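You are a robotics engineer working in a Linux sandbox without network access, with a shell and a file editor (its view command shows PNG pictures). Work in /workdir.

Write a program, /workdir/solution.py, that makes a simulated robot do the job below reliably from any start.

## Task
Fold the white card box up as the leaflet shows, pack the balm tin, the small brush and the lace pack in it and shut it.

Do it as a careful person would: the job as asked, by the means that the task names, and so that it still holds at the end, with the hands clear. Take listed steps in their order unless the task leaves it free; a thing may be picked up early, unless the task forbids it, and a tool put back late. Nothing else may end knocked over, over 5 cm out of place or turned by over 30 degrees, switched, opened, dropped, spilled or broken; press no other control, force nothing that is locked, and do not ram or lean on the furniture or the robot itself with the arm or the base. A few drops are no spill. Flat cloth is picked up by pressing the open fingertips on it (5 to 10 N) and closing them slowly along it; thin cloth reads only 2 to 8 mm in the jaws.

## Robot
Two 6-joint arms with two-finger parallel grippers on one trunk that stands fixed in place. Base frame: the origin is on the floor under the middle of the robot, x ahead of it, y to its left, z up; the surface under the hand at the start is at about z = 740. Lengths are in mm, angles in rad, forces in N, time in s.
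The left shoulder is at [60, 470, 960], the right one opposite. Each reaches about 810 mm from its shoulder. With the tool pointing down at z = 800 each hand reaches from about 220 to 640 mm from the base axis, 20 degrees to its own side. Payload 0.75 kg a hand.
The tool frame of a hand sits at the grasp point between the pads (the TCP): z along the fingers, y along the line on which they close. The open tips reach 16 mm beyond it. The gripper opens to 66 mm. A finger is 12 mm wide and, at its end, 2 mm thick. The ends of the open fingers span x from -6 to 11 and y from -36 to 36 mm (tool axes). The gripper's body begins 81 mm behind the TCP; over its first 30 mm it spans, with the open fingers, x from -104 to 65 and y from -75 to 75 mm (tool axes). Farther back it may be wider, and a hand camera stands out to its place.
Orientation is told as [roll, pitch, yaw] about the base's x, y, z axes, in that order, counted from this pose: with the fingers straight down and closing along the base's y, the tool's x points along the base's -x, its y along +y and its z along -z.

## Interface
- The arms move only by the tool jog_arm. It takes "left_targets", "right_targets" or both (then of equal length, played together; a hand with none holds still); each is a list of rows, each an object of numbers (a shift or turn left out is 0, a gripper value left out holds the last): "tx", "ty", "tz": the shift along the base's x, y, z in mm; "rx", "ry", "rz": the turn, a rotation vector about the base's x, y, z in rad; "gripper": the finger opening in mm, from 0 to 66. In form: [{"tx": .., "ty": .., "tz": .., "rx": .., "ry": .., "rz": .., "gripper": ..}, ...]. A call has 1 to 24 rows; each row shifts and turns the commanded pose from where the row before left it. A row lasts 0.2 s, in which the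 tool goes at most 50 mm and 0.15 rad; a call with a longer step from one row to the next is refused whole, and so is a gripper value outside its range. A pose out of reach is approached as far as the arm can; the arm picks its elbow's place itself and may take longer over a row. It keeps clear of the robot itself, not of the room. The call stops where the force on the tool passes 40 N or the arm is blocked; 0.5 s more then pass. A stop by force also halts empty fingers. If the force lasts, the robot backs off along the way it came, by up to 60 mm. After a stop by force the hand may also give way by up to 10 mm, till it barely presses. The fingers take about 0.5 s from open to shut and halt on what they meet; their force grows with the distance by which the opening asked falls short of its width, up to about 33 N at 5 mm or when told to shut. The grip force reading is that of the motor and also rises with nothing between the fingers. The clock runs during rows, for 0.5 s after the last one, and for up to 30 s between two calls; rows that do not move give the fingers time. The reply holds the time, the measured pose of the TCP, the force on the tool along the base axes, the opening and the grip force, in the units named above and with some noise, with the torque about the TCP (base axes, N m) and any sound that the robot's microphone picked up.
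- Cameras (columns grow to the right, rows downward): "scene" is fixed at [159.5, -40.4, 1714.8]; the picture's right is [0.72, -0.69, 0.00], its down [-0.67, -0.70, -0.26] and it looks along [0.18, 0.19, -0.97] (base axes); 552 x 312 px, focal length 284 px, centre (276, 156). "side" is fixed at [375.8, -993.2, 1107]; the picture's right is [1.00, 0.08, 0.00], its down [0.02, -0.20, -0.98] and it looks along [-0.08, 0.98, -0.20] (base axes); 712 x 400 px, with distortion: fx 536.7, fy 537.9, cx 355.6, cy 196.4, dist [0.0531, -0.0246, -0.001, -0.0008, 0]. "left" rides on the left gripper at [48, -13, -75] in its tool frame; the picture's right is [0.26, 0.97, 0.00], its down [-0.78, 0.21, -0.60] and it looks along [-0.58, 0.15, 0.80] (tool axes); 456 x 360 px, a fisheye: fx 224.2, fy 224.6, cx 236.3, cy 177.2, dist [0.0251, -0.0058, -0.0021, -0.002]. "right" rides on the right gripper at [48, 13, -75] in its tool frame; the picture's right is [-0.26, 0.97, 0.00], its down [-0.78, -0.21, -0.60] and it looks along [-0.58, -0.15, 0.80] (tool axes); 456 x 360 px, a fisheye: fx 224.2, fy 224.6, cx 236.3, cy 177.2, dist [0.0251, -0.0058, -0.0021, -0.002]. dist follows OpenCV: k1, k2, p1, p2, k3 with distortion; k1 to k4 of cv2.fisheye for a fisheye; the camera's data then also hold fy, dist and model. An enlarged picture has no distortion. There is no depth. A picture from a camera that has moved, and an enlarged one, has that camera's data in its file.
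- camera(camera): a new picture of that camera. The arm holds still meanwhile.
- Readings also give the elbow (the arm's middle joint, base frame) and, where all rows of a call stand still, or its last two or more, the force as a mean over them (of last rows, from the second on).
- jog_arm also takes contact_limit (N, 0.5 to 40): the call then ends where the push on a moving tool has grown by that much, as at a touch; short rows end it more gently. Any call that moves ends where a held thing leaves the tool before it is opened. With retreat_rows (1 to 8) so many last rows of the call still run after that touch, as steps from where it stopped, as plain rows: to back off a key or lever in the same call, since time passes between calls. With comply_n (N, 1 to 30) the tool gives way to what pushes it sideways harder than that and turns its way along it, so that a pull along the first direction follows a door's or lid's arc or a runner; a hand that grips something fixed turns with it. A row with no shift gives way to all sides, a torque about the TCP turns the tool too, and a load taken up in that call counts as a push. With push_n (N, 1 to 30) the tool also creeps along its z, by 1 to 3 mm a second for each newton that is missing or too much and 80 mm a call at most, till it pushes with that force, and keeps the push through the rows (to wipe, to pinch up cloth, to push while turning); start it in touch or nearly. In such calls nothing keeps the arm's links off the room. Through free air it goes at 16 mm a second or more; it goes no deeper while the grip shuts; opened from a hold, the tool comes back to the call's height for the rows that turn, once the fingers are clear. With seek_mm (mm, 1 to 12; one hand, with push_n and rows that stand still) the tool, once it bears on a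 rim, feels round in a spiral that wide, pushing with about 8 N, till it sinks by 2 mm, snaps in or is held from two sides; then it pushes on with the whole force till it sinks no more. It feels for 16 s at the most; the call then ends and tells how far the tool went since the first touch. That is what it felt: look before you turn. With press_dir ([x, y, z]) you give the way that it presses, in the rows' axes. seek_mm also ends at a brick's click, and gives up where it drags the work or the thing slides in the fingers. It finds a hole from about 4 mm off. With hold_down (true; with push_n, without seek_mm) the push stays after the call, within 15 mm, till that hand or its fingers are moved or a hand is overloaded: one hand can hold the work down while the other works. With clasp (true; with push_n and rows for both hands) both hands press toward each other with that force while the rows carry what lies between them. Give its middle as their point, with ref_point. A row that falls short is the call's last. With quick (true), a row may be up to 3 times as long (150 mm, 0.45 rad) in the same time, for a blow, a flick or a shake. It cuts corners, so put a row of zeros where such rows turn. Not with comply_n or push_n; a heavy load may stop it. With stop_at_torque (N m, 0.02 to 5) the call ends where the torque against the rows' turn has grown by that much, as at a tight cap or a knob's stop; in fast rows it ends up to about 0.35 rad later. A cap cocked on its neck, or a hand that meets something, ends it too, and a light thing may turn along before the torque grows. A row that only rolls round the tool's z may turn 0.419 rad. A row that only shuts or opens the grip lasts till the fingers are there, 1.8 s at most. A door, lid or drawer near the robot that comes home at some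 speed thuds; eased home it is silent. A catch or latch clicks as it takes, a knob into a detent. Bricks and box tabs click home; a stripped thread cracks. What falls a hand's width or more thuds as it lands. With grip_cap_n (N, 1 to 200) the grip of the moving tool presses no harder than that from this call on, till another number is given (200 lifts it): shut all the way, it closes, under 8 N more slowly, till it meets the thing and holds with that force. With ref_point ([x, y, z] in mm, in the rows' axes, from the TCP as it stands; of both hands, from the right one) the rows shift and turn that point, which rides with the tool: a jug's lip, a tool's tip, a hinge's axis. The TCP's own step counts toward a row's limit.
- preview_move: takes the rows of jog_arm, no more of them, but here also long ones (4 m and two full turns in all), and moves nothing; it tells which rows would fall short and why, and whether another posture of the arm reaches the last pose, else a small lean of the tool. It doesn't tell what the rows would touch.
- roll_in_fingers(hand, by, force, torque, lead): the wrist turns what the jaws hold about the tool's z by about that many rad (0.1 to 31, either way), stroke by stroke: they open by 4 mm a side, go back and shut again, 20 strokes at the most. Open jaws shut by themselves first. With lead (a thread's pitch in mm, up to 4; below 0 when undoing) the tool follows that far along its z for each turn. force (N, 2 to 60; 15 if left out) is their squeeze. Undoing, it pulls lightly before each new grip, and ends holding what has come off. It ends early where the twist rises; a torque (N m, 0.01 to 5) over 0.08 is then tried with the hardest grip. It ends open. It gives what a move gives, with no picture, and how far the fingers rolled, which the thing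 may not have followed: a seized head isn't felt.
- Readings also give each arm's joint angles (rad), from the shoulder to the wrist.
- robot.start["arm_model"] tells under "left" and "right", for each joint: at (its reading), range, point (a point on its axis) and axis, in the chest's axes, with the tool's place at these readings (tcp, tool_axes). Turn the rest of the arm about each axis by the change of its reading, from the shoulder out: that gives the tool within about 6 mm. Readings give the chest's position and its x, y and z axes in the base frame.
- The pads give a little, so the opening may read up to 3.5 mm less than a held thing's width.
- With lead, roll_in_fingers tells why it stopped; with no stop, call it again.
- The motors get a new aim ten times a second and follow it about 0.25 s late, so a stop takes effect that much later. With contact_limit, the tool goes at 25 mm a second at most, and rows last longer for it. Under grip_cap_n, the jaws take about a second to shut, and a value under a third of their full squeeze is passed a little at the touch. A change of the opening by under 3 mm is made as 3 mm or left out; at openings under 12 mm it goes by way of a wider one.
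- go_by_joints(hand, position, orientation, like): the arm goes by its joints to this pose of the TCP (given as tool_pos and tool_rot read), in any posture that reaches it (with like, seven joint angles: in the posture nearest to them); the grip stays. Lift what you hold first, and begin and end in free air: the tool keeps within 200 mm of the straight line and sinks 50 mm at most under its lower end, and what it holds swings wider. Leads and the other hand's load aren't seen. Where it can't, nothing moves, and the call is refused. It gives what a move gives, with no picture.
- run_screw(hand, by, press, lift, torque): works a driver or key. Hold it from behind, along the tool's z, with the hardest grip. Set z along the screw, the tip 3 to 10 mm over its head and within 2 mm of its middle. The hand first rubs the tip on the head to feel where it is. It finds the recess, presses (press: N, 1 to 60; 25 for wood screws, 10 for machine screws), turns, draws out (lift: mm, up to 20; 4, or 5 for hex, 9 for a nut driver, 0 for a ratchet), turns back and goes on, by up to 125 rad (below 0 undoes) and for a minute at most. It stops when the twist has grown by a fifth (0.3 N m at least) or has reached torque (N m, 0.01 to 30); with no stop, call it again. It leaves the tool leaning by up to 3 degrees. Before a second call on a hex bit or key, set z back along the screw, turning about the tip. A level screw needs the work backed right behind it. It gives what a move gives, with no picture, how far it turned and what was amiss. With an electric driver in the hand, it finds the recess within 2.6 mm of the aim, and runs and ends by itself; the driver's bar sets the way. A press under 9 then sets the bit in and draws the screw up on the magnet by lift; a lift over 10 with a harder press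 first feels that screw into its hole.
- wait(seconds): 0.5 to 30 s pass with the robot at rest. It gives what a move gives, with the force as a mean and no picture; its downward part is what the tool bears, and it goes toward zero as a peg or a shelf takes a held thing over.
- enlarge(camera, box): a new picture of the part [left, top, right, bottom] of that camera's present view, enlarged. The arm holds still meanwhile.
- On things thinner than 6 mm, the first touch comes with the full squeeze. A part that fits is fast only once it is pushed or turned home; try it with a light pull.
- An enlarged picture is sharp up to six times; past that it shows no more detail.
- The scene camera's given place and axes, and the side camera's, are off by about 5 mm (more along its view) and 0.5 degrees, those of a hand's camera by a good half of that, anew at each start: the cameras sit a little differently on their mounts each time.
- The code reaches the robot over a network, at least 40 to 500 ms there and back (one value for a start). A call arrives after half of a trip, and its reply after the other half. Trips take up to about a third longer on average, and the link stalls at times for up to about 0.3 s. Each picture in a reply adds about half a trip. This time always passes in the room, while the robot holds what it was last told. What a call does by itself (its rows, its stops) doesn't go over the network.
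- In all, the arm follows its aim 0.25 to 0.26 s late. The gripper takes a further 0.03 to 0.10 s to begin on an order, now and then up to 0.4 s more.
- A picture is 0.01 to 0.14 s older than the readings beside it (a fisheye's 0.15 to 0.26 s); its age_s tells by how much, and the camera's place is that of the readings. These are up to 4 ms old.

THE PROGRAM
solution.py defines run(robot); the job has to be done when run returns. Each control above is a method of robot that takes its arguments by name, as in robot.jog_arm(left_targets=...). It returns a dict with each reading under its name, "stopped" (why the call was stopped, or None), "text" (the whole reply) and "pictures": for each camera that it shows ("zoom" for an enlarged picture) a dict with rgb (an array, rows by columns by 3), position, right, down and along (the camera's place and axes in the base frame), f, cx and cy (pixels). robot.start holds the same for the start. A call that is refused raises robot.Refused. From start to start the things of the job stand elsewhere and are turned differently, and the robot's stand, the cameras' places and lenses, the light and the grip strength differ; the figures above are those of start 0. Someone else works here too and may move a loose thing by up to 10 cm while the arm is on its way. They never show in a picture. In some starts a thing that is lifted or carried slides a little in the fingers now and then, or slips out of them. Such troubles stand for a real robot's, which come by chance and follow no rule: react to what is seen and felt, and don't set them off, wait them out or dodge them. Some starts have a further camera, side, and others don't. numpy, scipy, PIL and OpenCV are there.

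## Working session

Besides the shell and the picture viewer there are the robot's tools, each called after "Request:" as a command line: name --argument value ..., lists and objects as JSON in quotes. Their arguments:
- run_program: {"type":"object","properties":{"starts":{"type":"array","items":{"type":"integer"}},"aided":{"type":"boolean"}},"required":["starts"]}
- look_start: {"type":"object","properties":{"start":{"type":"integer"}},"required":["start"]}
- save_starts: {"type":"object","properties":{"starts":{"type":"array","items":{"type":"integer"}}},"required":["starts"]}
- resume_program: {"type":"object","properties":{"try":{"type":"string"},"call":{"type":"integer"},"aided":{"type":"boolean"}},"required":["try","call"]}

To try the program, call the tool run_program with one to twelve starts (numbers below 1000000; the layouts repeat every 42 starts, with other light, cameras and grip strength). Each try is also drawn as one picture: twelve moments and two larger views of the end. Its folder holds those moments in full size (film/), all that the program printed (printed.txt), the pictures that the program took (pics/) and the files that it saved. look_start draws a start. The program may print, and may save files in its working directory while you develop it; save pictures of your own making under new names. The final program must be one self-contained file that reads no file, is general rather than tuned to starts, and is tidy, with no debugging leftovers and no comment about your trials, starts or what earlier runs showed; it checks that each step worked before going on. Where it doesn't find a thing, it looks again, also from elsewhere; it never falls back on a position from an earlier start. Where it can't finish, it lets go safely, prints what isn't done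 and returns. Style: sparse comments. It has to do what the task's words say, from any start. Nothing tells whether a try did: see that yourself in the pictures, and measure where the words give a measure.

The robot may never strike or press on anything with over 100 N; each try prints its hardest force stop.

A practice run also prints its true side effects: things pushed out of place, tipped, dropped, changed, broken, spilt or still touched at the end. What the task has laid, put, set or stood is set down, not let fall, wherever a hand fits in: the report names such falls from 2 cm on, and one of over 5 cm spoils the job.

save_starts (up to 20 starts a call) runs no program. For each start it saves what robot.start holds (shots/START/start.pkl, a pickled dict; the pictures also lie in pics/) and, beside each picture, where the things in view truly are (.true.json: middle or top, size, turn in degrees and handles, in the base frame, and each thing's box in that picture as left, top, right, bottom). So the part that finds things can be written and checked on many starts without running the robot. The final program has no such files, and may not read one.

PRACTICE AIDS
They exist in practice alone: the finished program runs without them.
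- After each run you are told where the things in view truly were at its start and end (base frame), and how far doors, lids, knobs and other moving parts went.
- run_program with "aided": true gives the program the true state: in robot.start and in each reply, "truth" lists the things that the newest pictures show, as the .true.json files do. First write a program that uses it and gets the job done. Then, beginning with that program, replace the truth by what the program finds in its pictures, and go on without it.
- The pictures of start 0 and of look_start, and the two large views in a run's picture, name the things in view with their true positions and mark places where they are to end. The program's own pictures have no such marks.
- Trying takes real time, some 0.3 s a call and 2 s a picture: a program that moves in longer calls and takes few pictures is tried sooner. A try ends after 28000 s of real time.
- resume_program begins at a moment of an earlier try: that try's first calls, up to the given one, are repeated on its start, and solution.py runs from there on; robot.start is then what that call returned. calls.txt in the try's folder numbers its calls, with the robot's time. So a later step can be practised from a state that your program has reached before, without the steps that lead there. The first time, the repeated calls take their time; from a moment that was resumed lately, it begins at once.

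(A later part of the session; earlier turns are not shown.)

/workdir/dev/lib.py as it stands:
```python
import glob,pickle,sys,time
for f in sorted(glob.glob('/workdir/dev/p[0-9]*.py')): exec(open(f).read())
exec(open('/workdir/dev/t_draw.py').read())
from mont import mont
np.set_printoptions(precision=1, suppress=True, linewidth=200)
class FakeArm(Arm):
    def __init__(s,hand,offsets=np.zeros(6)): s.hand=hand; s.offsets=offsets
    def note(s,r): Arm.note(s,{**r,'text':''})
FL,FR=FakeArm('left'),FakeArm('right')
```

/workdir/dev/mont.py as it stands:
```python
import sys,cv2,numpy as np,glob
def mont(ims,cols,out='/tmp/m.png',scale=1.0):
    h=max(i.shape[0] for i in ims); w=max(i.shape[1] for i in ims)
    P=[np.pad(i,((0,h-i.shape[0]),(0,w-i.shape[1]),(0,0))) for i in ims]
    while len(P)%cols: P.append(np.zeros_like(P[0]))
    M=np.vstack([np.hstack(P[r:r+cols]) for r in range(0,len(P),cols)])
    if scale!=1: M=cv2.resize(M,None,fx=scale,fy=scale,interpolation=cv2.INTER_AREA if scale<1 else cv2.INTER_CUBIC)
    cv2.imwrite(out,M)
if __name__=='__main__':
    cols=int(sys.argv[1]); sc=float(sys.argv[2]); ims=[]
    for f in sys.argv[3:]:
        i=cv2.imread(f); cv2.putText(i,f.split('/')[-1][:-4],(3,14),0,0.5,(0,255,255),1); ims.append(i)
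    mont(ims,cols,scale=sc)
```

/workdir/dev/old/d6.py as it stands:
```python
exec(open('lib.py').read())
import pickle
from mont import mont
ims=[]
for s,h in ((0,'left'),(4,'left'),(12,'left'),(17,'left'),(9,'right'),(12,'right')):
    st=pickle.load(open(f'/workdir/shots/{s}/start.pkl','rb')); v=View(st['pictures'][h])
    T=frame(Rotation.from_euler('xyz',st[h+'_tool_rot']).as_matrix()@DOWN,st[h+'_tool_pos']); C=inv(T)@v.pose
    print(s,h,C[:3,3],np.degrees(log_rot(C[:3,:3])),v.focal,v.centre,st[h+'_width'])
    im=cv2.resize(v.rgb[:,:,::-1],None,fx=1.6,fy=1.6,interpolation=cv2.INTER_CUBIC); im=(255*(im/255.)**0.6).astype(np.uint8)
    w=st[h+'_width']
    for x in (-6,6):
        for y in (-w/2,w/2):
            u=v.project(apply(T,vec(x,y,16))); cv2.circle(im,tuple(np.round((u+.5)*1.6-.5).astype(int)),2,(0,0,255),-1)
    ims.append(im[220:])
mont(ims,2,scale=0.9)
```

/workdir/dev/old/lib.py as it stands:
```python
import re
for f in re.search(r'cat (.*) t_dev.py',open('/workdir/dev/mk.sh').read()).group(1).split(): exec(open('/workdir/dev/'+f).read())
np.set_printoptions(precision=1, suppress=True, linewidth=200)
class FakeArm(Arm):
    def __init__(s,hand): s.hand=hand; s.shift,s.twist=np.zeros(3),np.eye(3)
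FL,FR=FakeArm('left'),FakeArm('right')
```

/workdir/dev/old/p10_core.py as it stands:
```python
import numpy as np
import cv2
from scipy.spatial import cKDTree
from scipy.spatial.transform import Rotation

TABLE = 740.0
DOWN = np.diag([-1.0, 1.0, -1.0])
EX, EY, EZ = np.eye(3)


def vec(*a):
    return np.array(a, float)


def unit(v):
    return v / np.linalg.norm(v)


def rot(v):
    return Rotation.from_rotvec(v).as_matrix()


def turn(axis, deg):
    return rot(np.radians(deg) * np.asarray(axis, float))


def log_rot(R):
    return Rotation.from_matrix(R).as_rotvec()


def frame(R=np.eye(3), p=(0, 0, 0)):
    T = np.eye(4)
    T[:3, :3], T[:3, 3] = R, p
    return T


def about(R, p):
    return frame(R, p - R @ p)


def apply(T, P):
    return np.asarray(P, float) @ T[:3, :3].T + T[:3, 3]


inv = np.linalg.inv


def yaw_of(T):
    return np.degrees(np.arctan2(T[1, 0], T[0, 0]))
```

View /tmp/n.png

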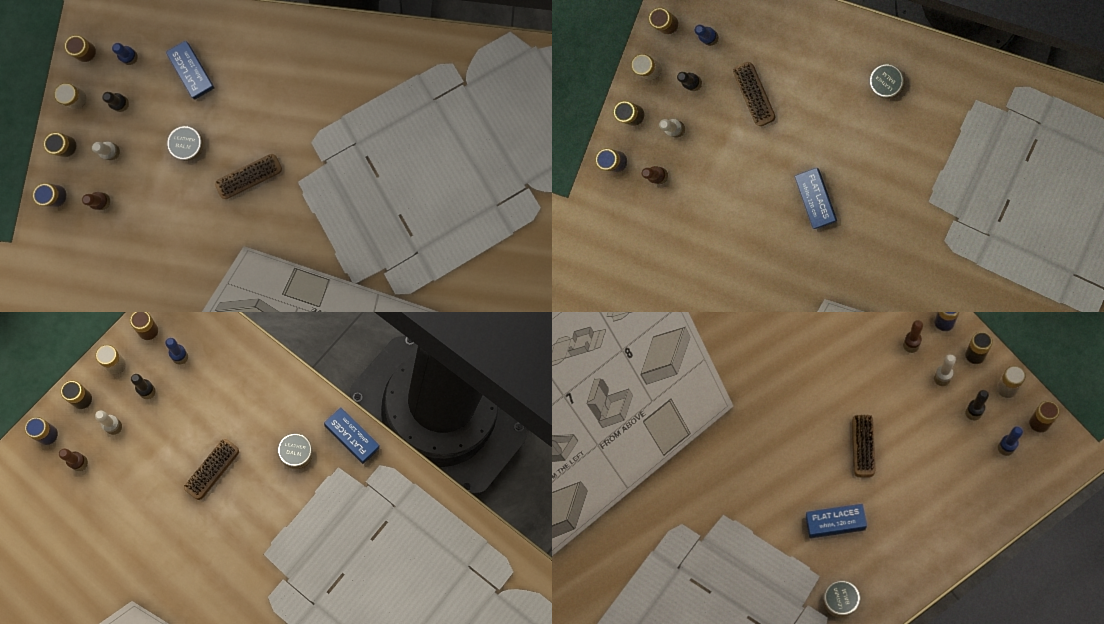

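```bash
cd /workdir/dev; ls -la; wc -l p*.py t_dev.py; cat mk.sh; cat p10_core.py p15_kin.py p20_blank.py
```

```text
total 140
drwxr-xr-x 3 agent agent 4096 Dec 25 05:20 .
drwxr-xr-x 8 agent agent 4096 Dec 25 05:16 ..
-rw-r--r-- 1 agent agent 1048 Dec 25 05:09 d1.py
-rw-r--r-- 1 agent agent 1524 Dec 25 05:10 d2.py
-rw-r--r-- 1 agent agent  431 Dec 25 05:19 d3.py
-rw-r--r-- 1 agent agent  406 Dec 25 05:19 d4.py
-rw-r--r-- 1 agent agent  763 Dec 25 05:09 d5.py
-rw-r--r-- 1 agent agent 1751 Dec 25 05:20 d6.py
-rw-r--r-- 1 agent agent 1399 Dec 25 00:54 d_lay.py
-rw-r--r-- 1 agent agent  947 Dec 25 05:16 e1.py
-rw-r--r-- 1 agent agent   32 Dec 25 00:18 last.sh
-rw-r--r-- 1 agent agent  416 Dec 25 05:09 lib.py
-rw-r--r-- 1 agent agent  154 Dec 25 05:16 mk.sh
-rw-r--r-- 1 agent agent  725 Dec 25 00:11 mont.py
drwxr-xr-x 2 agent agent 4096 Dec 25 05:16 old
-rw-r--r-- 1 agent agent 1576 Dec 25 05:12 p10_core.py
-rw-r--r-- 1 agent agent 2161 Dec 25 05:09 p15_kin.py
-rw-r--r-- 1 agent agent 6488 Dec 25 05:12 p20_blank.py
-rw-r--r-- 1 agent agent 4658 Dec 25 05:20 p30_view.py
-rw-r--r-- 1 agent agent 9868 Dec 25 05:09 p35_track.py
-rw-r--r-- 1 agent agent 5914 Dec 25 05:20 p38_bench.py
-rw-r--r-- 1 agent agent 6355 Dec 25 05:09 p40_arm.py
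-rw-r--r-- 1 agent agent  899 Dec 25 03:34 p45_body.py
-rw-r--r-- 1 agent agent 2160 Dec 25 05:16 p60_cell.py
-rw-r--r-- 1 agent agent  878 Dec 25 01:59 pl.py
-rw-r--r-- 1 agent agent  534 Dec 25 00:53 show.py
-rw-r--r-- 1 agent agent 4747 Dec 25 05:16 t_dev.py
-rw-r--r-- 1 agent agent  600 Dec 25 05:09 t_draw.py
   85 p10_core.py
   44 p15_kin.py
  140 p20_blank.py
   96 p30_view.py
  182 p35_track.py
  103 p38_bench.py
  139 p40_arm.py
   23 p45_body.py
   43 p60_cell.py
   11 pl.py
   63 t_dev.py
  929 total
cd /workdir/dev; cat p[0-9]*.py t_dev.py $1 > ../solution.py; python3 -m pyflakes ../solution.py 2>/dev/null | head; python3 -m py_compile ../solution.py
import numpy as np
import cv2
from scipy.optimize import least_squares
from scipy.spatial import cKDTree
from scipy.spatial.transform import Rotation

TABLE = 740.0
DOWN = np.diag([-1.0, 1.0, -1.0])
EX, EY, EZ = np.eye(3)


def vec(*a):
    return np.array(a, float)


def unit(v):
    return v / np.linalg.norm(v)


def unit_rows(v):
    return v / (np.linalg.norm(v, axis=-1, keepdims=True) + 1e-9)


def dots(a, b):
    return (a * b).sum(-1, keepdims=True)


def rot(v):
    return cv2.Rodrigues(np.asarray(v, float))[0]


def turn(axis, deg):
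    return rot(np.radians(deg) * np.asarray(axis, float))


def log_rot(R):
    return Rotation.from_matrix(R).as_rotvec()


def frame(R=np.eye(3), p=(0, 0, 0)):
    T = np.eye(4)
    T[:3, :3], T[:3, 3] = R, p
    return T


def about(R, p):
    return frame(R, p - R @ p)


def apply(T, P):
    return np.asarray(P, float) @ T[:3, :3].T + T[:3, 3]


inv = np.linalg.inv


def yaw_of(T):
    return np.degrees(np.arctan2(T[1, 0], T[0, 0]))


def planar(x, y, yaw, z=TABLE):
    return frame(turn(EZ, yaw), (x, y, z))


def between(A, B, share):
    R = rot(share * log_rot(B[:3, :3] @ A[:3, :3].T)) @ A[:3, :3]
    return frame(R, A[:3, 3] + share * (B[:3, 3] - A[:3, 3]))


def gap(A, B):
    return np.linalg.norm(B[:3, 3] - A[:3, 3]), np.degrees(np.linalg.norm(log_rot(B[:3, :3] @ A[:3, :3].T)))


def raised(T, by):
    return frame(p=by * EZ) @ T


def grid(*axes):
    return np.stack(np.meshgrid(*axes, indexing="ij"), -1).reshape(-1, len(axes))


class Stuck(Exception):
    """A step that can't be brought about."""


SHOULDER = {"left": vec(60, 470, 960), "right": vec(60, -470, 960)}
HANDED = {"left": -1.0, "right": 1.0}
JOINT_LOW = vec(-3.05, -1.81, 0.035, -3.05, -1.83, -3.05)
JOINT_HIGH = vec(3.05, 1.22, 3.10, 3.05, 2.19, 3.05)
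UPPER_ARM, FOREARM, WRIST = vec(60, 0, 300), 300.0, 199.7
FLANGE = np.array([[0, 0, 1.0], [0, 1, 0], [-1, 0, 0]])
TIP = frame(p=(2.9, 0, 16))


def chain(hand, q):
    """The tool's frame, with each joint's axis and a point on it."""
    s = HANDED[hand]
    R, p, axes, points = np.eye(3), SHOULDER[hand], [], []
    for axis, angle, link in ((s * EZ, q[0], 0 * EX), (EY, q[1], UPPER_ARM), (EY, q[2] - np.pi / 2, FOREARM * EX),
                              (s * EX, q[3], 0 * EX), (EY, q[4], WRIST * EX), (s * EX, q[5], 0 * EX)):
        axes.append(R @ axis)
        points.append(p)
        R = R @ rot(axis * angle)
        p = p + R @ link
    return frame(R @ FLANGE, p), np.array(axes), np.array(points)


def joints_for(hand, T):
    """Elbow-up joint angles for a tool frame; the arm is stretched where that is out of reach."""
    s, upper = HANDED[hand], np.linalg.norm(UPPER_ARM)
    w = T[:3, 3] - WRIST * T[:3, 2] - SHOULDER[hand]
    d = np.clip(np.linalg.norm(w), 60, upper + FOREARM - 0.01)
    lean = np.arctan2(np.hypot(w[0], w[1]), w[2]) - np.arccos((upper ** 2 + d * d - FOREARM ** 2) / (2 * upper * d))
    bend = np.pi - np.arccos((upper ** 2 + FOREARM ** 2 - d * d) / (2 * upper * FOREARM))
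    kink = np.arctan2(UPPER_ARM[0], UPPER_ARM[2])
    q = vec(s * np.arctan2(w[1], w[0]), lean - kink, bend + kink, 0, 0, 0)
    M = (rot(s * q[0] * EZ) @ rot((q[1] + q[2] - np.pi / 2) * EY)).T @ T[:3, :3] @ FLANGE.T
    q[3:] = s * np.arctan2(M[1, 0], -M[2, 0]), np.arccos(np.clip(M[0, 0], -1, 1)), s * np.arctan2(M[0, 1], M[0, 2])
    return q


def nearest_wrist(q, near):
    """The same tool frame with the wrist turned the way that lies nearest to the given joint angles."""
    ways = [q.copy(), q * vec(1, 1, 1, 1, -1, 1) + vec(0, 0, 0, np.pi, 0, np.pi)]
    for way in ways:
        way[3::2] += 2 * np.pi * np.round((near[3::2] - way[3::2]) / (2 * np.pi))
    return min(ways, key=lambda way: abs(way - near).sum())


# The blank in its own frame: origin in the middle of the floor panel, lid toward +y, z up.
HALF = 1.5


def mirrored(half):
    return half + [(-x, y) for x, y in half[::-1]]


def blank_panels():
    """name: (parent, point on the crease, crease axis, outline)"""
    panels = {
        "floor": (None, (0, 0), (1, 0), mirrored([(91.5, -71.5), (91.5, 71.5)])),
        "front": ("floor", (0, -71.5), (-1, 0), mirrored([(93.5, -120.5), (93.5, -71.5)])),
        "top": ("front", (0, -120.5), (-1, 0), mirrored([(89.5, -127.4), (89.5, -120.5)])),
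        "inner": ("top", (0, -127.4), (-1, 0), mirrored(
            [(33, -175), (35, -177.7), (66.3, -177.7), (68.3, -175), (86.5, -175), (89.5, -127.4)])),
        "back": ("floor", (0, 71.5), (1, 0), mirrored([(92, 71.5), (92, 120.6)])),
        "lid": ("back", (0, 120.6), (1, 0), mirrored([(87.2, 120.6), (87.2, 253.6)])),
        "flap": ("lid", (0, 253.6), (1, 0), mirrored([(81.5, 253.6), (71, 294)])),
    }
    for tag, s in (("R", 1), ("L", -1)):
        def side(pts):
            return [(s * x, y) for x, y in pts[::s]]
        panels["side" + tag] = ("floor", (91.5 * s, 0), (0, -s),
                                side([(91.5, -68.2), (141, -68.2), (141, 68.2), (91.5, 68.2)]))
        panels["fear" + tag] = ("side" + tag, (0, -68.2), (-1, 0),
                                side([(95.3, -127.7), (129, -127.7), (139, -108), (139, -68.2), (95.3, -68.2)]))
        panels["bear" + tag] = ("side" + tag, (0, 68.2), (1, 0),
                                side([(95.3, 68.2), (139, 68.2), (139, 105.5), (129.5, 124), (95.3, 124)]))
        panels["wing" + tag] = ("lid", (87.2 * s, 0), (0, -s),
                                side([(87.2, 127), (96, 128.7), (103.8, 133.7), (111.4, 142), (121.3, 156.7),
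                                      (128.5, 172.4), (128.5, 231.2), (87.2, 246.6)]))
    return panels


PANELS = blank_panels()
NAMES = list(PANELS)
HINGES = NAMES[1:]
INDEX = {n: i for i, n in enumerate(NAMES)}
PARENT = np.array([INDEX.get(PANELS[n][0], 0) for n in NAMES])
SLOTS = [[(s * x, y) for x, y in [(32, -67.3), (32, -62.8), (68.8, -62.8), (68.8, -67.3)][::s]] for s in (1, -1)]


def panel_frames(angles):
    """Flat blank coordinates to the box frame, for each panel."""
    out = [np.eye(4)]
    for name in HINGES:
        parent, point, axis, _ = PANELS[name]
        out.append(out[INDEX[parent]] @ about(turn((*axis, 0), angles.get(name, 0.0)), vec(*point, 0)))
    return np.array(out)


def carried_by(name):
    kids = [n for n in NAMES if PANELS[n][0] == name]
    return [INDEX[name]] + [i for k in kids for i in carried_by(k)]


def label_map():
    labels = np.full((1000, 600), 255, np.uint8)
    for i, outline in enumerate([PANELS[n][3] for n in NAMES]):
        cv2.fillPoly(labels, [np.round((np.array(outline) + (150, 190)) * 32).astype(np.int32)], i, shift=4)
    return labels


LABELS = label_map()


def label_at(xy):
    ij = np.round((np.nan_to_num(xy[..., :2]) + (150, 190)).clip(-1, 600) * 2).astype(int)
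    return LABELS[ij[..., 1].clip(0, 999), ij[..., 0].clip(0, 599)]


def edge_samples(step=4.0):
    """Points along the cut edges, and along the creases: place, outward normal and panel."""
    cuts, creases = [], []
    for i, outline in [(INDEX[n], PANELS[n][3]) for n in NAMES] + [(0, s) for s in SLOTS]:
        pts = np.array(outline, float)
        for a, b in zip(pts, np.roll(pts, -1, 0)):
            length = np.linalg.norm(b - a)
            t = (b - a) / length
            count = int(round(length / step))
            for k in range(count):
                p, n = a + (k + 0.5) / count * (b - a), vec(t[1], -t[0])
                beyond = label_at(p + 1.1 * n)
                if beyond in (255, i) or beyond == PARENT[i]:
                    (cuts if beyond in (255, i) else creases).append((*p, 0, *n, 0, i))
    return [(r[:, :3], r[:, 3:6], r[:, 6].astype(int)) for r in map(np.array, (cuts, creases))]


CUT_EDGES, CREASE_LINES = edge_samples()


def first_hit(frames, eye, points, *skip):
    """Along each ray from eye through a point: the share of that way to the first panel that isn't skipped."""
    e = np.einsum("pji,pj->pi", frames[:, :3, :3], eye - frames[:, :3, 3])[:, None]
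    d = (points - eye) @ frames[:, :3, :3]
    t = (np.sign(e[..., 2]) * HALF - e[..., 2]) / np.where(abs(d[..., 2]) < 1e-9, 1e-9, d[..., 2])
    panel = np.arange(len(NAMES))[:, None]
    hit = (t > 0) & (label_at(e + t[..., None] * d) == panel)
    for own in skip:
        hit &= panel != own
    return np.where(hit, t, np.inf).min(0)


def placed(frames, at, out, panel):
    M = frames[panel]
    return np.einsum("nij,nj->ni", M[:, :3, :3], at) + M[:, :3, 3], np.einsum("nij,nj->ni", M[:, :3, :3], out), M[:, :3, 2]


def cut_borders(frames, eye, focal):
    middle, out, up = placed(frames, *CUT_EDGES)
    panel, far, sight = CUT_EDGES[2], np.linalg.norm(eye - middle, axis=1), unit_rows(eye - middle)
    up = up * np.sign(dots(sight, up))
    face, cut = dots(sight, up), dots(sight, out)
    near, rear = middle + HALF * up, middle - HALF * up
    seen = first_hit(frames, eye, near - out, panel) > 1 - 1 / far
    behind = first_hit(frames, eye, np.where(cut > 0, rear + 3.5 * unit_rows(face * out - cut * up), near + 4 * out), panel)
    backed, brown = np.isfinite(behind), 2 * HALF * cut[:, 0] * focal / far > 1.2
    upper = seen & np.where(face[:, 0] > 0.12, brown | ~backed, brown & backed)
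    lower = seen & brown & backed & (behind > 1 + 3 / far)
    along = np.cross(up, out)
    return [[v[upper] for v in (near, along, out - up * (cut > 0), panel)], [v[lower] for v in (rear, along, up, panel)]]


def crease_borders(frames, eye):
    middle, out, up = placed(frames, *CREASE_LINES)
    panel = CREASE_LINES[2]
    into_parent, along = placed(frames, *CREASE_LINES[:2], PARENT[panel])[1], np.cross(up, out)
    off = unit_rows(np.cross(eye - middle, along))
    off *= np.sign(dots(off, out - into_parent))
    rim = (dots(off, out) > -0.05) & (dots(off, into_parent) < 0.05)
    free = np.isinf(first_hit(frames, eye, middle + 2.5 * off)) & np.isinf(first_hit(frames, eye, middle + 6 * off))
    return [v[rim[:, 0] & free] for v in (middle + HALF * off, along, off, PARENT[panel])]


def card_borders(frames, eye, focal):
    """Where a camera sees the white of the card end: place, tangent, the way off the white, and panel."""
    return [np.concatenate(v) for v in zip(*cut_borders(frames, eye, focal), crease_borders(frames, eye))]
```

```bash
cd /workdir/dev; cat p30_view.py p35_track.py
```

```text
def sample(image, uv):
    return cv2.remap(image, uv[..., 0].astype(np.float32), uv[..., 1].astype(np.float32), cv2.INTER_LINEAR,
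                     borderMode=cv2.BORDER_REPLICATE)


def disc(radius):
    return cv2.getStructuringElement(cv2.MORPH_ELLIPSE, (2 * int(radius) + 1,) * 2)


class View:
    """A picture with its camera."""

    def __init__(self, pic):
        self.rgb = np.asarray(pic["rgb"])
        self.h, self.w = self.rgb.shape[:2]
        axes = Rotation.from_matrix(np.array([pic["right"], pic["down"], pic["along"]], float).T).as_matrix()
        self.pose = frame(axes, pic["position"])
        self.focal = vec(pic["f"], pic.get("fy", pic["f"]))
        self.centre = vec(pic["cx"], pic["cy"]) - 0.5
        self.dist = np.asarray(pic["dist"], float) if pic.get("model") == "fisheye" else None
        self.colour = cv2.GaussianBlur(self.rgb.astype(np.float32), (0, 0), 0.6)
        self.grey = self.colour.mean(-1)

    def pixel(self, P):
        """Camera coordinates to pixels."""
        if self.dist is None:
            return P[..., :2] / np.maximum(P[..., 2:], 1.0) * self.focal + self.centre
        r = np.maximum(np.hypot(P[..., 0], P[..., 1]), 1e-9)
        a = np.arctan2(r, P[..., 2]).clip(0, 1.4)
        bent = a * np.polyval([*self.dist[::-1], 1], a * a)
        return P[..., :2] * (bent / r)[..., None] * self.focal + self.centre

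    def project(self, P):
        return self.pixel(apply(inv(self.pose), P))

    def inside(self, uv, margin=2):
        ok = (uv >= margin).all(-1) & (uv[..., 0] < self.w - 1 - margin) & (uv[..., 1] < self.h - 1 - margin)
        if self.dist is not None:
            ok &= np.linalg.norm(uv - self.centre, axis=-1) < 236 - margin
        return ok

    def fingers(self):
        """Where a hand's camera sees the robot."""
        if self.dist is None:
            return np.zeros_like(self.grey)
        dull = np.ptp(self.colour, axis=-1) < 8 + 0.25 * self.grey
        dark = cv2.morphologyEx((dull & (self.grey < 0.45 * np.percentile(self.grey, 90))).astype(np.uint8),
                                cv2.MORPH_OPEN, disc(2))
        parts = cv2.connectedComponents(dark)[1]
        return cv2.dilate((np.isin(parts, parts[-1]) * dark).astype(np.float32), disc(4))

    def normals(self, C, P, along, off):
        """Pixels of edge points, with the picture's normals there; C takes the points to camera coordinates."""
        uv = self.pixel(apply(C, P))
        t = unit_rows(self.pixel(apply(C, P + 0.1 * along)) - uv)
        n = np.stack([t[:, 1], -t[:, 0]], 1)
        return uv, n * np.sign((n * (self.pixel(apply(C, P + 0.1 * off)) - uv)).sum(1))[:, None]


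def finger_outline(opening):
    """Points on the fingers' outline in the tool frame, with tangent and outward direction."""
    P, along, off = [], [], []
    for s in (-1, 1):
        y = s * (opening / 2 + 0.35)
        far, near, outer = vec(-1.89, y, 16), vec(7.74, y, 16), vec(7.74, y + s * 2.77, 16)
        for start, way, span, count, outward in (
                (far, vec(-0.351, s * 0.095, -1), (2, 50), 20, -EX), (near, far - near, (0.15, 0.85), 6, EZ),
                (outer, vec(0.216, s * 0.391, -1), (2, 22), 12, s * EY)):
            P += [start + k * way for k in np.linspace(*span, count)]
            along += [way] * count
            off += [outward] * count
    return np.array(P), np.array(along), np.array(off)


def find_mount(view, lens, opening):
    """The hand camera's true frame on the tool, from where it sees the fingers; None if they don't stand out."""
    outline, spread, x = finger_outline(opening), vec(3, 3, 3, 0.01, 0.01, 0.01), np.zeros(6)

    def mount(x):
        return frame(rot(x[3:]), x[:3]) @ lens

    def misses(x):
        return ((found - view.pixel(apply(inv(mount(x)), outline[0]))) * n).sum(1) * strong
    for reach in (14, 10, 6, 4, 3, 2, 2):
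        uv, n = view.normals(inv(mount(x)), *outline)
        steps = np.arange(-reach - 1, reach + 1.01, 0.25)
        profile = sample(view.grey, uv[:, None] + steps[:, None] * n[:, None])
        rise, at = profile[:, 8:] - profile[:, :-8], steps[4:-4]
        best = (rise * np.exp(-0.5 * (at / reach) ** 2) / (profile[:, :-8] + 10) ** 0.7).argmax(1)
        weight = np.maximum(rise, 0) ** 3 * (abs(at - at[best][:, None]) < 1.6) + 1e-9
        found, strong = uv + (weight @ at / weight.sum(1))[:, None] * n, rise[np.arange(len(uv)), best] > 12
        x = least_squares(lambda x: np.r_[misses(x) / max(0.3, reach / 5), x / spread], x, x_scale=spread,
                          loss="cauchy", max_nfev=20).x
    return mount(x) if (strong & (abs(misses(x)) < 0.5)).mean() > 0.75 else None


def whiteness(view):
    """1 on the card's faces, 0 on wood and cut edges, nan on the robot."""
    warm = (view.colour[..., 0] - view.colour[..., 2]) / (view.grey + 6)
    level = np.percentile(view.grey, 90)
    white = np.percentile(warm[view.grey > 0.6 * level], 8) + 0.04
    shade = view.grey / (cv2.morphologyEx(view.grey, cv2.MORPH_CLOSE, disc(5)) + 1)
    image = (1 - (warm - white) / 0.45).clip(0, 1) * ((shade - 0.35) / 0.55).clip(0, 1)
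    dark = (view.grey < 0.36 * level) & ((warm < white + 0.25) | (view.grey < 0.15 * level))
    image[cv2.dilate(cv2.morphologyEx(dark.astype(np.uint8), cv2.MORPH_OPEN, disc(3)), disc(2)) > 0] = np.nan
    return image.astype(np.float32)


class Evidence:
    """For each direction and pixel, how much speaks for an end of the card near by."""

    def __init__(self, view, white, slack):
        self.view, layers = view, []
        uv = np.stack(np.meshgrid(np.arange(view.w), np.arange(view.h)), -1)
        for angle in np.arange(16) * np.pi / 8:
            n = vec(np.cos(angle), np.sin(angle))
            step = sum(sample(white, uv - 1.7 * n + k * n[::-1] * (1, -1)) - sample(white, uv + 1.7 * n + k * n[::-1] * (1, -1))
                       for k in (-2, 2)) / 2
            known = np.nan_to_num(step).clip(0, 0.6)
            score = (cv2.dilate(known, disc(slack)) + cv2.dilate(known, disc(max(1, slack / 2)))) / 2 - 0.22
            layers.append(np.where(np.isnan(step) | ~view.inside(uv, 3), 0, score))
        self.layers = np.array(layers, np.float32)

    def score(self, uv, n):
        layer = np.round(np.arctan2(n[:, 1], n[:, 0]) * 8 / np.pi).astype(int) % 16
        ij = np.round(uv).astype(int)
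        return self.layers[layer, ij[..., 1].clip(0, self.view.h - 1), ij[..., 0].clip(0, self.view.w - 1)].sum(-1)


PART = {"left": slice(0, 6), "right": slice(6, 12), "scene": slice(12, 18), "pose": slice(18, 21),
        "hinges": slice(21, 35), "wobble": slice(35, 41)}
JOINT_DOUBT = np.radians([1.5, 0.7, 0.7, 3.5, 2.5, 3.0])


class Tracker:
    """Kalman filter over the joints' and the scene camera's offsets, the box's place and its creases' angles."""

    def __init__(self):
        self.x = np.zeros(41)
        self.cov = np.diag(np.r_[JOINT_DOUBT, JOINT_DOUBT, 5, 5, 8, [0.009] * 3, [1] * 3, [0.3] * 14, [1] * 6] ** 2)

    @property
    def pose(self):
        return planar(*self.x[PART["pose"]], TABLE + HALF)

    @property
    def angles(self):
        return dict(zip(HINGES, self.x[PART["hinges"]]))

    def doubt(self, name):
        i = PART["hinges"].start + HINGES.index(name)
        return np.sqrt(self.cov[i, i])

    def reset(self, part, value, spread):
        self.x[part], self.cov[part], self.cov[:, part] = value, 0, 0
        self.cov[part, part] = np.diag(np.square(spread))

    def expect(self, name, angle, spread):
        i = PART["hinges"].start + HINGES.index(name)
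        self.reset(slice(i, i + 1), angle, [spread])

    def moved(self, far=10.0, angle=4.0, to=None):
        to = self.pose if to is None else to
        self.reset(PART["pose"], (*to[:2, 3], yaw_of(to)), (far, far, angle))

    def shaken(self, names, spread):
        for name in names:
            self.expect(name, self.angles[name], np.hypot(self.doubt(name), spread))

    def camera(self, given, arm):
        """The camera's true frame, and how it shifts and turns with each entry of the state."""
        moves = np.zeros((6, len(self.x)))
        if arm is None:
            offset = self.x[PART["scene"]]
            T = frame(rot(offset[3:]) @ given[:3, :3], given[:3, 3] + offset[:3])
            centres = [("scene", T[:3, 3])]
        else:
            T, centres = arm.true(given @ inv(arm.lens)) @ arm.mount, []
            _, axes, points = chain(arm.hand, arm.joints + arm.offsets)
            moves[:, PART[arm.hand]] = np.vstack([np.cross(points, axes).T, axes.T])
        wobble, pivot = self.x[PART["wobble"]], apply(T, 100 * EZ)
        for part, centre in centres + [("wobble", pivot)]:
            moves[:, PART[part]] = np.block([[np.eye(3), np.cross(centre, np.eye(3)).T], [np.zeros((3, 3)), np.eye(3)]])
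        spin = np.radians(1) * np.r_[np.cross(self.pose[:3, 3], EZ), EZ]
        moves[:, PART["pose"]] = -np.c_[np.eye(6)[:, :2], spin]
        return frame(p=wobble[:3]) @ about(rot(wobble[3:]), pivot) @ T, moves

    def search_pose(self, view, white, camera, spread):
        mm = np.linalg.norm(camera[:3, 3] - self.pose[:3, 3]) / view.focal[0]
        firm = np.ones(len(NAMES), bool)
        for name in HINGES:
            firm[carried_by(name)] &= self.doubt(name) < 8
        reach, start = 2.5 * spread, self.x[PART["pose"]].copy()
        while True:
            step = max(reach[0] / 12, 2.5 * mm)
            evidence = Evidence(view, white, min(12, max(2, 0.8 * step / mm)))
            C = inv(camera) @ self.pose
            *border, panel = card_borders(panel_frames(self.angles), inv(C)[:3, 3], view.focal[0])
            P, along, off = (v[firm[panel]][::2] for v in border)
            shifts = grid(*[np.arange(-reach[0], reach[0] + 1, step)] * 2, [0])
            best = (-np.inf,)
            for yaw in np.arange(-reach[2], reach[2] + 0.1, step / 3):
                place = self.x[PART["pose"]] + yaw * EZ
                C = inv(camera) @ planar(*place, TABLE + HALF)
                uv = view.pixel(apply(C, P) + (shifts @ camera[:3, :3])[:, None])
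                score = evidence.score(uv, view.normals(C, P, along, off)[1])
                score = score - 0.2 * (((place + shifts - start) / spread) ** 2).sum(1)
                best = max(best, (score.max(), *(place + shifts[score.argmax()])))
            self.x[PART["pose"]] = best[1:]
            if step <= 2.5 * mm:
                return
            reach = 1.6 * vec(step, step, step / 3)

    def search_hinges(self, view, white, camera):
        loose = [name for name in HINGES if self.doubt(name) > 3]
        evidence, C, start = Evidence(view, white, 2), inv(camera) @ self.pose, self.angles
        for name in loose * (2 if len(loose) > 1 else 1):
            scores, spread = [], self.doubt(name)
            for angle in np.arange(max(-25, start[name] - 3 * spread), min(125, start[name] + 3 * spread), 2.0):
                border = card_borders(panel_frames({**self.angles, name: angle}), inv(C)[:3, 3], view.focal[0])
                score = evidence.score(*view.normals(C, *border[:3]))
                scores.append((score - 0.3 * ((angle - start[name]) / spread) ** 2, angle))
            self.x[PART["hinges"].start + HINGES.index(name)] = max(scores)[1]

    def measure(self, view, white, camera, moves, reach):
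        """Distances from the model's borders to the picture's, and how the state changes them."""
        frames, C = panel_frames(self.angles), inv(camera) @ self.pose
        P, along, off, panel = card_borders(frames, inv(C)[:3, 3], view.focal[0])
        uv, n = view.normals(C, P, along, off)
        steps = np.arange(-reach - 2, reach + 2.01, 0.5)
        profile = sum(sample(white, (uv + k * n[:, ::-1] * (1, -1))[:, None] + steps[:, None] * n[:, None])
                      for k in (-1.5, 0, 1.5)) / 3
        drop, at = profile[:, :-5] - profile[:, 5:], steps[:-5] + 1.25
        open_to_view = view.inside(uv, 4) & ~np.isnan(drop[:, abs(at) < 2]).any(1)
        drop = np.nan_to_num(drop)
        best = (drop.clip(0, 0.6) * np.exp(-0.5 * (at / reach) ** 2) + 0.2 * drop).argmax(1)
        weight = drop.clip(0) ** 3 * (abs(at - at[best][:, None]) < 1.6) + 1e-9
        found = open_to_view & (drop[np.arange(len(P)), best] > 0.2)
        W = apply(self.pose, P)
        g = np.stack([((view.pixel(apply(inv(camera), W + 0.01 * e)) - uv) * n).sum(1) * 100 for e in np.eye(3)], 1)
        A = -np.hstack([g, np.cross(W, g)]) @ moves
        for k, name in enumerate(HINGES):
            F, (_, point, axis, _) = self.pose @ frames[k + 1], PANELS[name]
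            swing = np.cross(F[:3, :3] @ vec(*axis, 0), W - apply(F, (*point, 0)))
            A[:, PART["hinges"].start + k] = np.isin(panel, carried_by(name)) * (swing * g).sum(1) * np.radians(1)
        return A[found], (weight @ at / weight.sum(1))[found], panel[found], panel[open_to_view]

    def update(self, view, arm, wobble=1.0):
        """Fits the state to a picture; it is kept, and True returned, only if the outline then matches."""
        self.reset(PART["wobble"], 0, wobble * vec(0.6, 0.6, 0.6, 0.004, 0.004, 0.004))
        white, before = whiteness(view), self.x.copy()
        camera, moves = self.camera(view.pose, arm)
        spread = np.sqrt(np.diag(moves @ self.cov @ moves.T))
        lever = np.c_[np.eye(3), np.cross(np.eye(3), self.pose[:3, 3]).T] @ moves
        far = np.sqrt(np.diag(lever @ self.cov @ lever.T)[:2].max())
        rough = np.degrees(spread[3:5].max()) > 1
        if far > 2.5:
            self.search_pose(view, white, camera, vec(far, far, np.degrees(spread[5])))
        self.search_hinges(view, white, camera)
        trust = inv(self.cov)
        for reach in (24, 16, 10, 7) * int(rough) + (5, 4, 3, 2):
            A, y, found, visible = self.measure(view, white, *self.camera(view.pose, arm), reach)
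            change = np.zeros(len(before))
            for k in range(5):
                scale = max(0.7, reach / (1.5 + k))
                weight = 1 / (2.5 * scale * (1 + ((y - A @ change) / scale) ** 2)) ** 2
                H = A.T @ (A * weight[:, None]) + trust
                change = np.linalg.solve(H, A.T @ (weight * y) - trust @ (self.x - before))
            self.x += change
        close = found[abs(y - A @ change) < 1.2]
        self.matched, self.visible = (np.bincount(p, minlength=len(NAMES)) for p in (close, visible))
        if len(close) < max(35, 0.6 * len(visible)):
            self.x[:] = before
            return False
        self.cov = inv(H)
        return True
```

```bash
cd /workdir/dev; cat p38_bench.py d6.py
```

```text
# name: length, width and height; then the length, width, bottom and top of what stands out in a picture
THINGS = {"lace pack": ((85, 36, 19), (85, 36, 0, 19)), "small brush": ((100, 32, 20), (95, 28, 8, 19)),
          "balm tin": ((52, 52, 20), (52, 52, 0, 20))}


def outline_of(name, length, width):
    if name == "balm tin":
        return np.array([(np.cos(a), np.sin(a)) for a in np.arange(20) * np.pi / 10]) * length / 2
    return np.array([(-1, -1), (1, -1), (1, 1), (-1, 1)]) * vec(length, width) / 2


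def footprint(name, pose):
    return apply(pose, np.pad(outline_of(name, *THINGS[name][0][:2]), ((0, 0), (0, 1))))


def card_polygons(pose, angles):
    return [apply(pose @ F, [(*p, 0) for p in PANELS[n][3]]) for n, F in zip(NAMES, panel_frames(angles))]


class Patch:
    """A picture laid flat on the table's plane, with what stands out from the ground's colour."""

    def __init__(self, view, camera, low, high, cell, ground=None):
        self.eye, self.low, self.cell = camera[:3, 3], vec(*low), cell
        self.xy = np.stack(np.meshgrid(*[np.arange(a, b, cell) for a, b in zip(low, high)], indexing="ij"), -1)
        uv = view.pixel(apply(inv(camera), np.dstack([self.xy, np.full(self.xy.shape[:2], TABLE)])))
        colour = sample(view.colour, uv)
        self.known = view.inside(uv, 1) & (sample(view.fingers(), uv) == 0)
        self.grey = colour.mean(-1)
        self.hue = (colour - self.grey[..., None]) / (self.grey[..., None] + 8)
        self.ground = ground

    def mask(self, polygons, grow=0.0):
        """The cells that these solids hide."""
        out = np.zeros(self.known.shape, np.uint8)
        for P in polygons:
            flat = self.eye[:2] + (P[:, :2] - self.eye[:2]) * (self.eye[2] - TABLE) / (self.eye[2] - P[:, 2:])
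            cv2.fillConvexPoly(out, cv2.convexHull(np.round((flat - self.low)[:, ::-1] / self.cell * 16).astype(np.int32)), 1, shift=4)
        return cv2.dilate(out, disc(grow / self.cell)) > 0

    def settle(self, ground):
        """Takes the ground's colour from the given cells."""
        plain = np.median(self.hue[ground & self.known], 0)
        level = cv2.morphologyEx(cv2.blur(self.grey, (3, 3)), cv2.MORPH_CLOSE, disc(26 / self.cell))
        self.tinted = ((np.linalg.norm(self.hue - plain, axis=-1) - 0.13) / 0.14).clip(0, 1)
        self.dark = ((0.82 - self.grey / (level + 1)) / 0.3).clip(0, 1)
        self.blue = ((self.hue[..., 2] - self.hue[..., 0] - 0.1) / 0.25).clip(0, 1) * (self.hue[..., 2] > self.hue[..., 1])
        self.green = ((self.hue[..., 1] - self.hue[..., 0] - 0.08) / 0.12).clip(0, 1) * (1 - self.blue)
        self.busy = np.maximum(self.tinted, self.dark)

    def solid(self, name, pose):
        length, width, bottom, top = THINGS[name][1]
        return apply(pose, [(*p, z) for p in outline_of(name, length, width) for z in (bottom, top)])

    def match(self, name, near, yaws, reach):
        """The best place for a thing's outline within reach of a point, and how well it fits there (up to 1)."""
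        fill = {"lace pack": self.blue, "small brush": self.dark * (1 - self.blue) * (1 - self.green),
                "balm tin": self.busy * (1 - self.blue)}[name]
        fill = cv2.morphologyEx(fill.astype(np.float32), cv2.MORPH_CLOSE, disc(3.5 / self.cell))
        fill, round_it = np.where(self.known, fill, 0.4), np.where(self.known, self.busy, 0.15)
        i, j = np.round((near[:2] - self.low) / self.cell).astype(int)
        half, best = int(75 / self.cell), (-np.inf,)
        for yaw in yaws[:1] if name == "balm tin" else yaws:
            shape = [self.solid(name, planar(*self.xy[i, j], yaw))]
            inner, outer = (np.pad(self.mask(shape, grow), half)[i:i + 2 * half + 1, j:j + 2 * half + 1] for grow in (0, 7))
            ring = outer & ~inner
            score = cv2.filter2D(fill, -1, inner / inner.sum()) - cv2.filter2D(round_it, -1, ring / ring.sum())
            score[np.linalg.norm(self.xy - near[:2], axis=-1) > reach] = -1
            best = max(best, (score.max(), *self.xy[np.unravel_index(score.argmax(), score.shape)], yaw))
        return planar(*best[1:]), best[0]

    def find(self, name, near, reach):
        pose, _ = self.match(name, near, np.arange(0, 180, 10.0), reach)
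        return self.match(name, pose[:3, 3], yaw_of(pose) + np.arange(-8, 8.1, 2), 12)


class Bench:
    """Where the table is bare, and how high the things on and round it may stand."""

    def __init__(self, patch, movable):
        self.low, self.cell = patch.low, patch.cell
        bare = ((patch.busy < 0.6) & patch.known | movable).astype(np.uint8)
        bare = cv2.morphologyEx(cv2.morphologyEx(bare, cv2.MORPH_CLOSE, disc(1)), cv2.MORPH_OPEN, disc(2))
        parts = cv2.connectedComponents(bare)[1]
        bare = parts == np.bincount(parts[movable & (parts > 0)]).argmax()
        x, y = patch.xy[..., 0], patch.xy[..., 1]
        middle = abs(y[0] - 150) < 350
        self.front = np.median(x[bare.argmax(0), 0][middle])
        self.end = np.percentile(y[0, -1 - bare[:, ::-1].argmax(1)][bare.any(1)], 90)
        bare &= x >= self.front
        inward = cv2.distanceTransform(bare.astype(np.uint8), cv2.DIST_L2, 5)
        outward = cv2.distanceTransform((~bare).astype(np.uint8), cv2.DIST_L2, 5)
        self.room = (inward - outward) * self.cell
        flat = bare | (x < self.front + 8) | (cv2.blur(patch.green, (9, 9)) > 0.3)
        height = np.where(flat, 0, 55 + 1.3 * self.cell * cv2.distanceTransform((~flat).astype(np.uint8), cv2.DIST_L2, 5))
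        height = np.where(x < 185, 100, np.where(y > self.end, 900, height.clip(0, 280)))
        self.height = cv2.blur(cv2.dilate(height.astype(np.float32), disc(16 / self.cell)), (3, 3))

    def at(self, layer, P):
        ij = np.round((P[..., :2] - self.low) / self.cell).astype(int)
        return layer[ij[..., 0].clip(0, layer.shape[0] - 1), ij[..., 1].clip(0, layer.shape[1] - 1)]


exec(open('lib.py').read()); import json
def truth(s):
    T={}
    for f in glob.glob(f'/workdir/shots/{s}/pics/*.true.json'):
        for t in json.load(open(f))['things']: T[t['name']]=t
    return T
def err(n,P,t): return '%s %.0f %.0f %.0f'%(n[:4],*(P[:2,3]-t['centre'][:2]),0 if 'tin' in n else (yaw_of(P)-t['yaw']+90)%180-90)
ims=[]; B={}
for s in (0,2,3,6,7,9,12,15,16,17,18,19):
    L=pickle.load(open(f'/workdir/runs/046_start{s}/log.pkl','rb')); T=truth(s); tr=Tracker(); tr.x[:]=[r for n,r in L if 'fit' in r][-1]['fit'][1]; tr.x[35:]=0
    v=View([r for n,r in L if n=='camera' and 'scene' in r['pictures']][0]['pictures']['scene']); t=time.time()
    p=Patch(v,tr.camera(v.pose,None)[0],(100,-560),(900,840),3.0); card=p.mask(card_polygons(tr.pose,tr.angles),6)
    p.settle(p.mask(card_polygons(tr.pose,tr.angles),40)&~card); p.known&=~card; out=[]; mov=card.copy(); TH={}
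    for n in THINGS:
        P,q=p.find(n,vec(450,0),380); out.append(err(n,P,T[n])+' q%.2f'%q); m=p.mask([p.solid(n,P)],9); mov|=m; p.known&=~m; TH[n]=P
    b=Bench(p,mov); B[s]=(b.__dict__,tr.pose,TH); out.append('| e%.0f end%.0f %.1fs |'%(b.front,b.end,time.time()-t))
    for n,r in L:
        if 'item' in r:
            n,t,cam=r['item']; v=View(list(r['pictures'].values())[0]); c=np.array(t['centre'][:2])+(20,-15)
            p=Patch(v,cam,c-150,c+150,1.25); card=p.mask(card_polygons(tr.pose,tr.angles),4); p.known&=~card
            p.settle(np.linalg.norm(p.xy-c,axis=-1)<90); P,q=p.find(n,c,110); out.append(err(n,P,t)+' q%.2f'%q)
    print(s,*out)
    im=np.dstack([np.clip(b.height,0,255),np.clip(b.room*3,0,255),(b.room>0)*80+mov*100]).astype(np.uint8)[::-1,::-1]; ims.append(im)
mont(ims,4,scale=0.75); pickle.dump(B,open('/tmp/bench.pkl','wb'))
```

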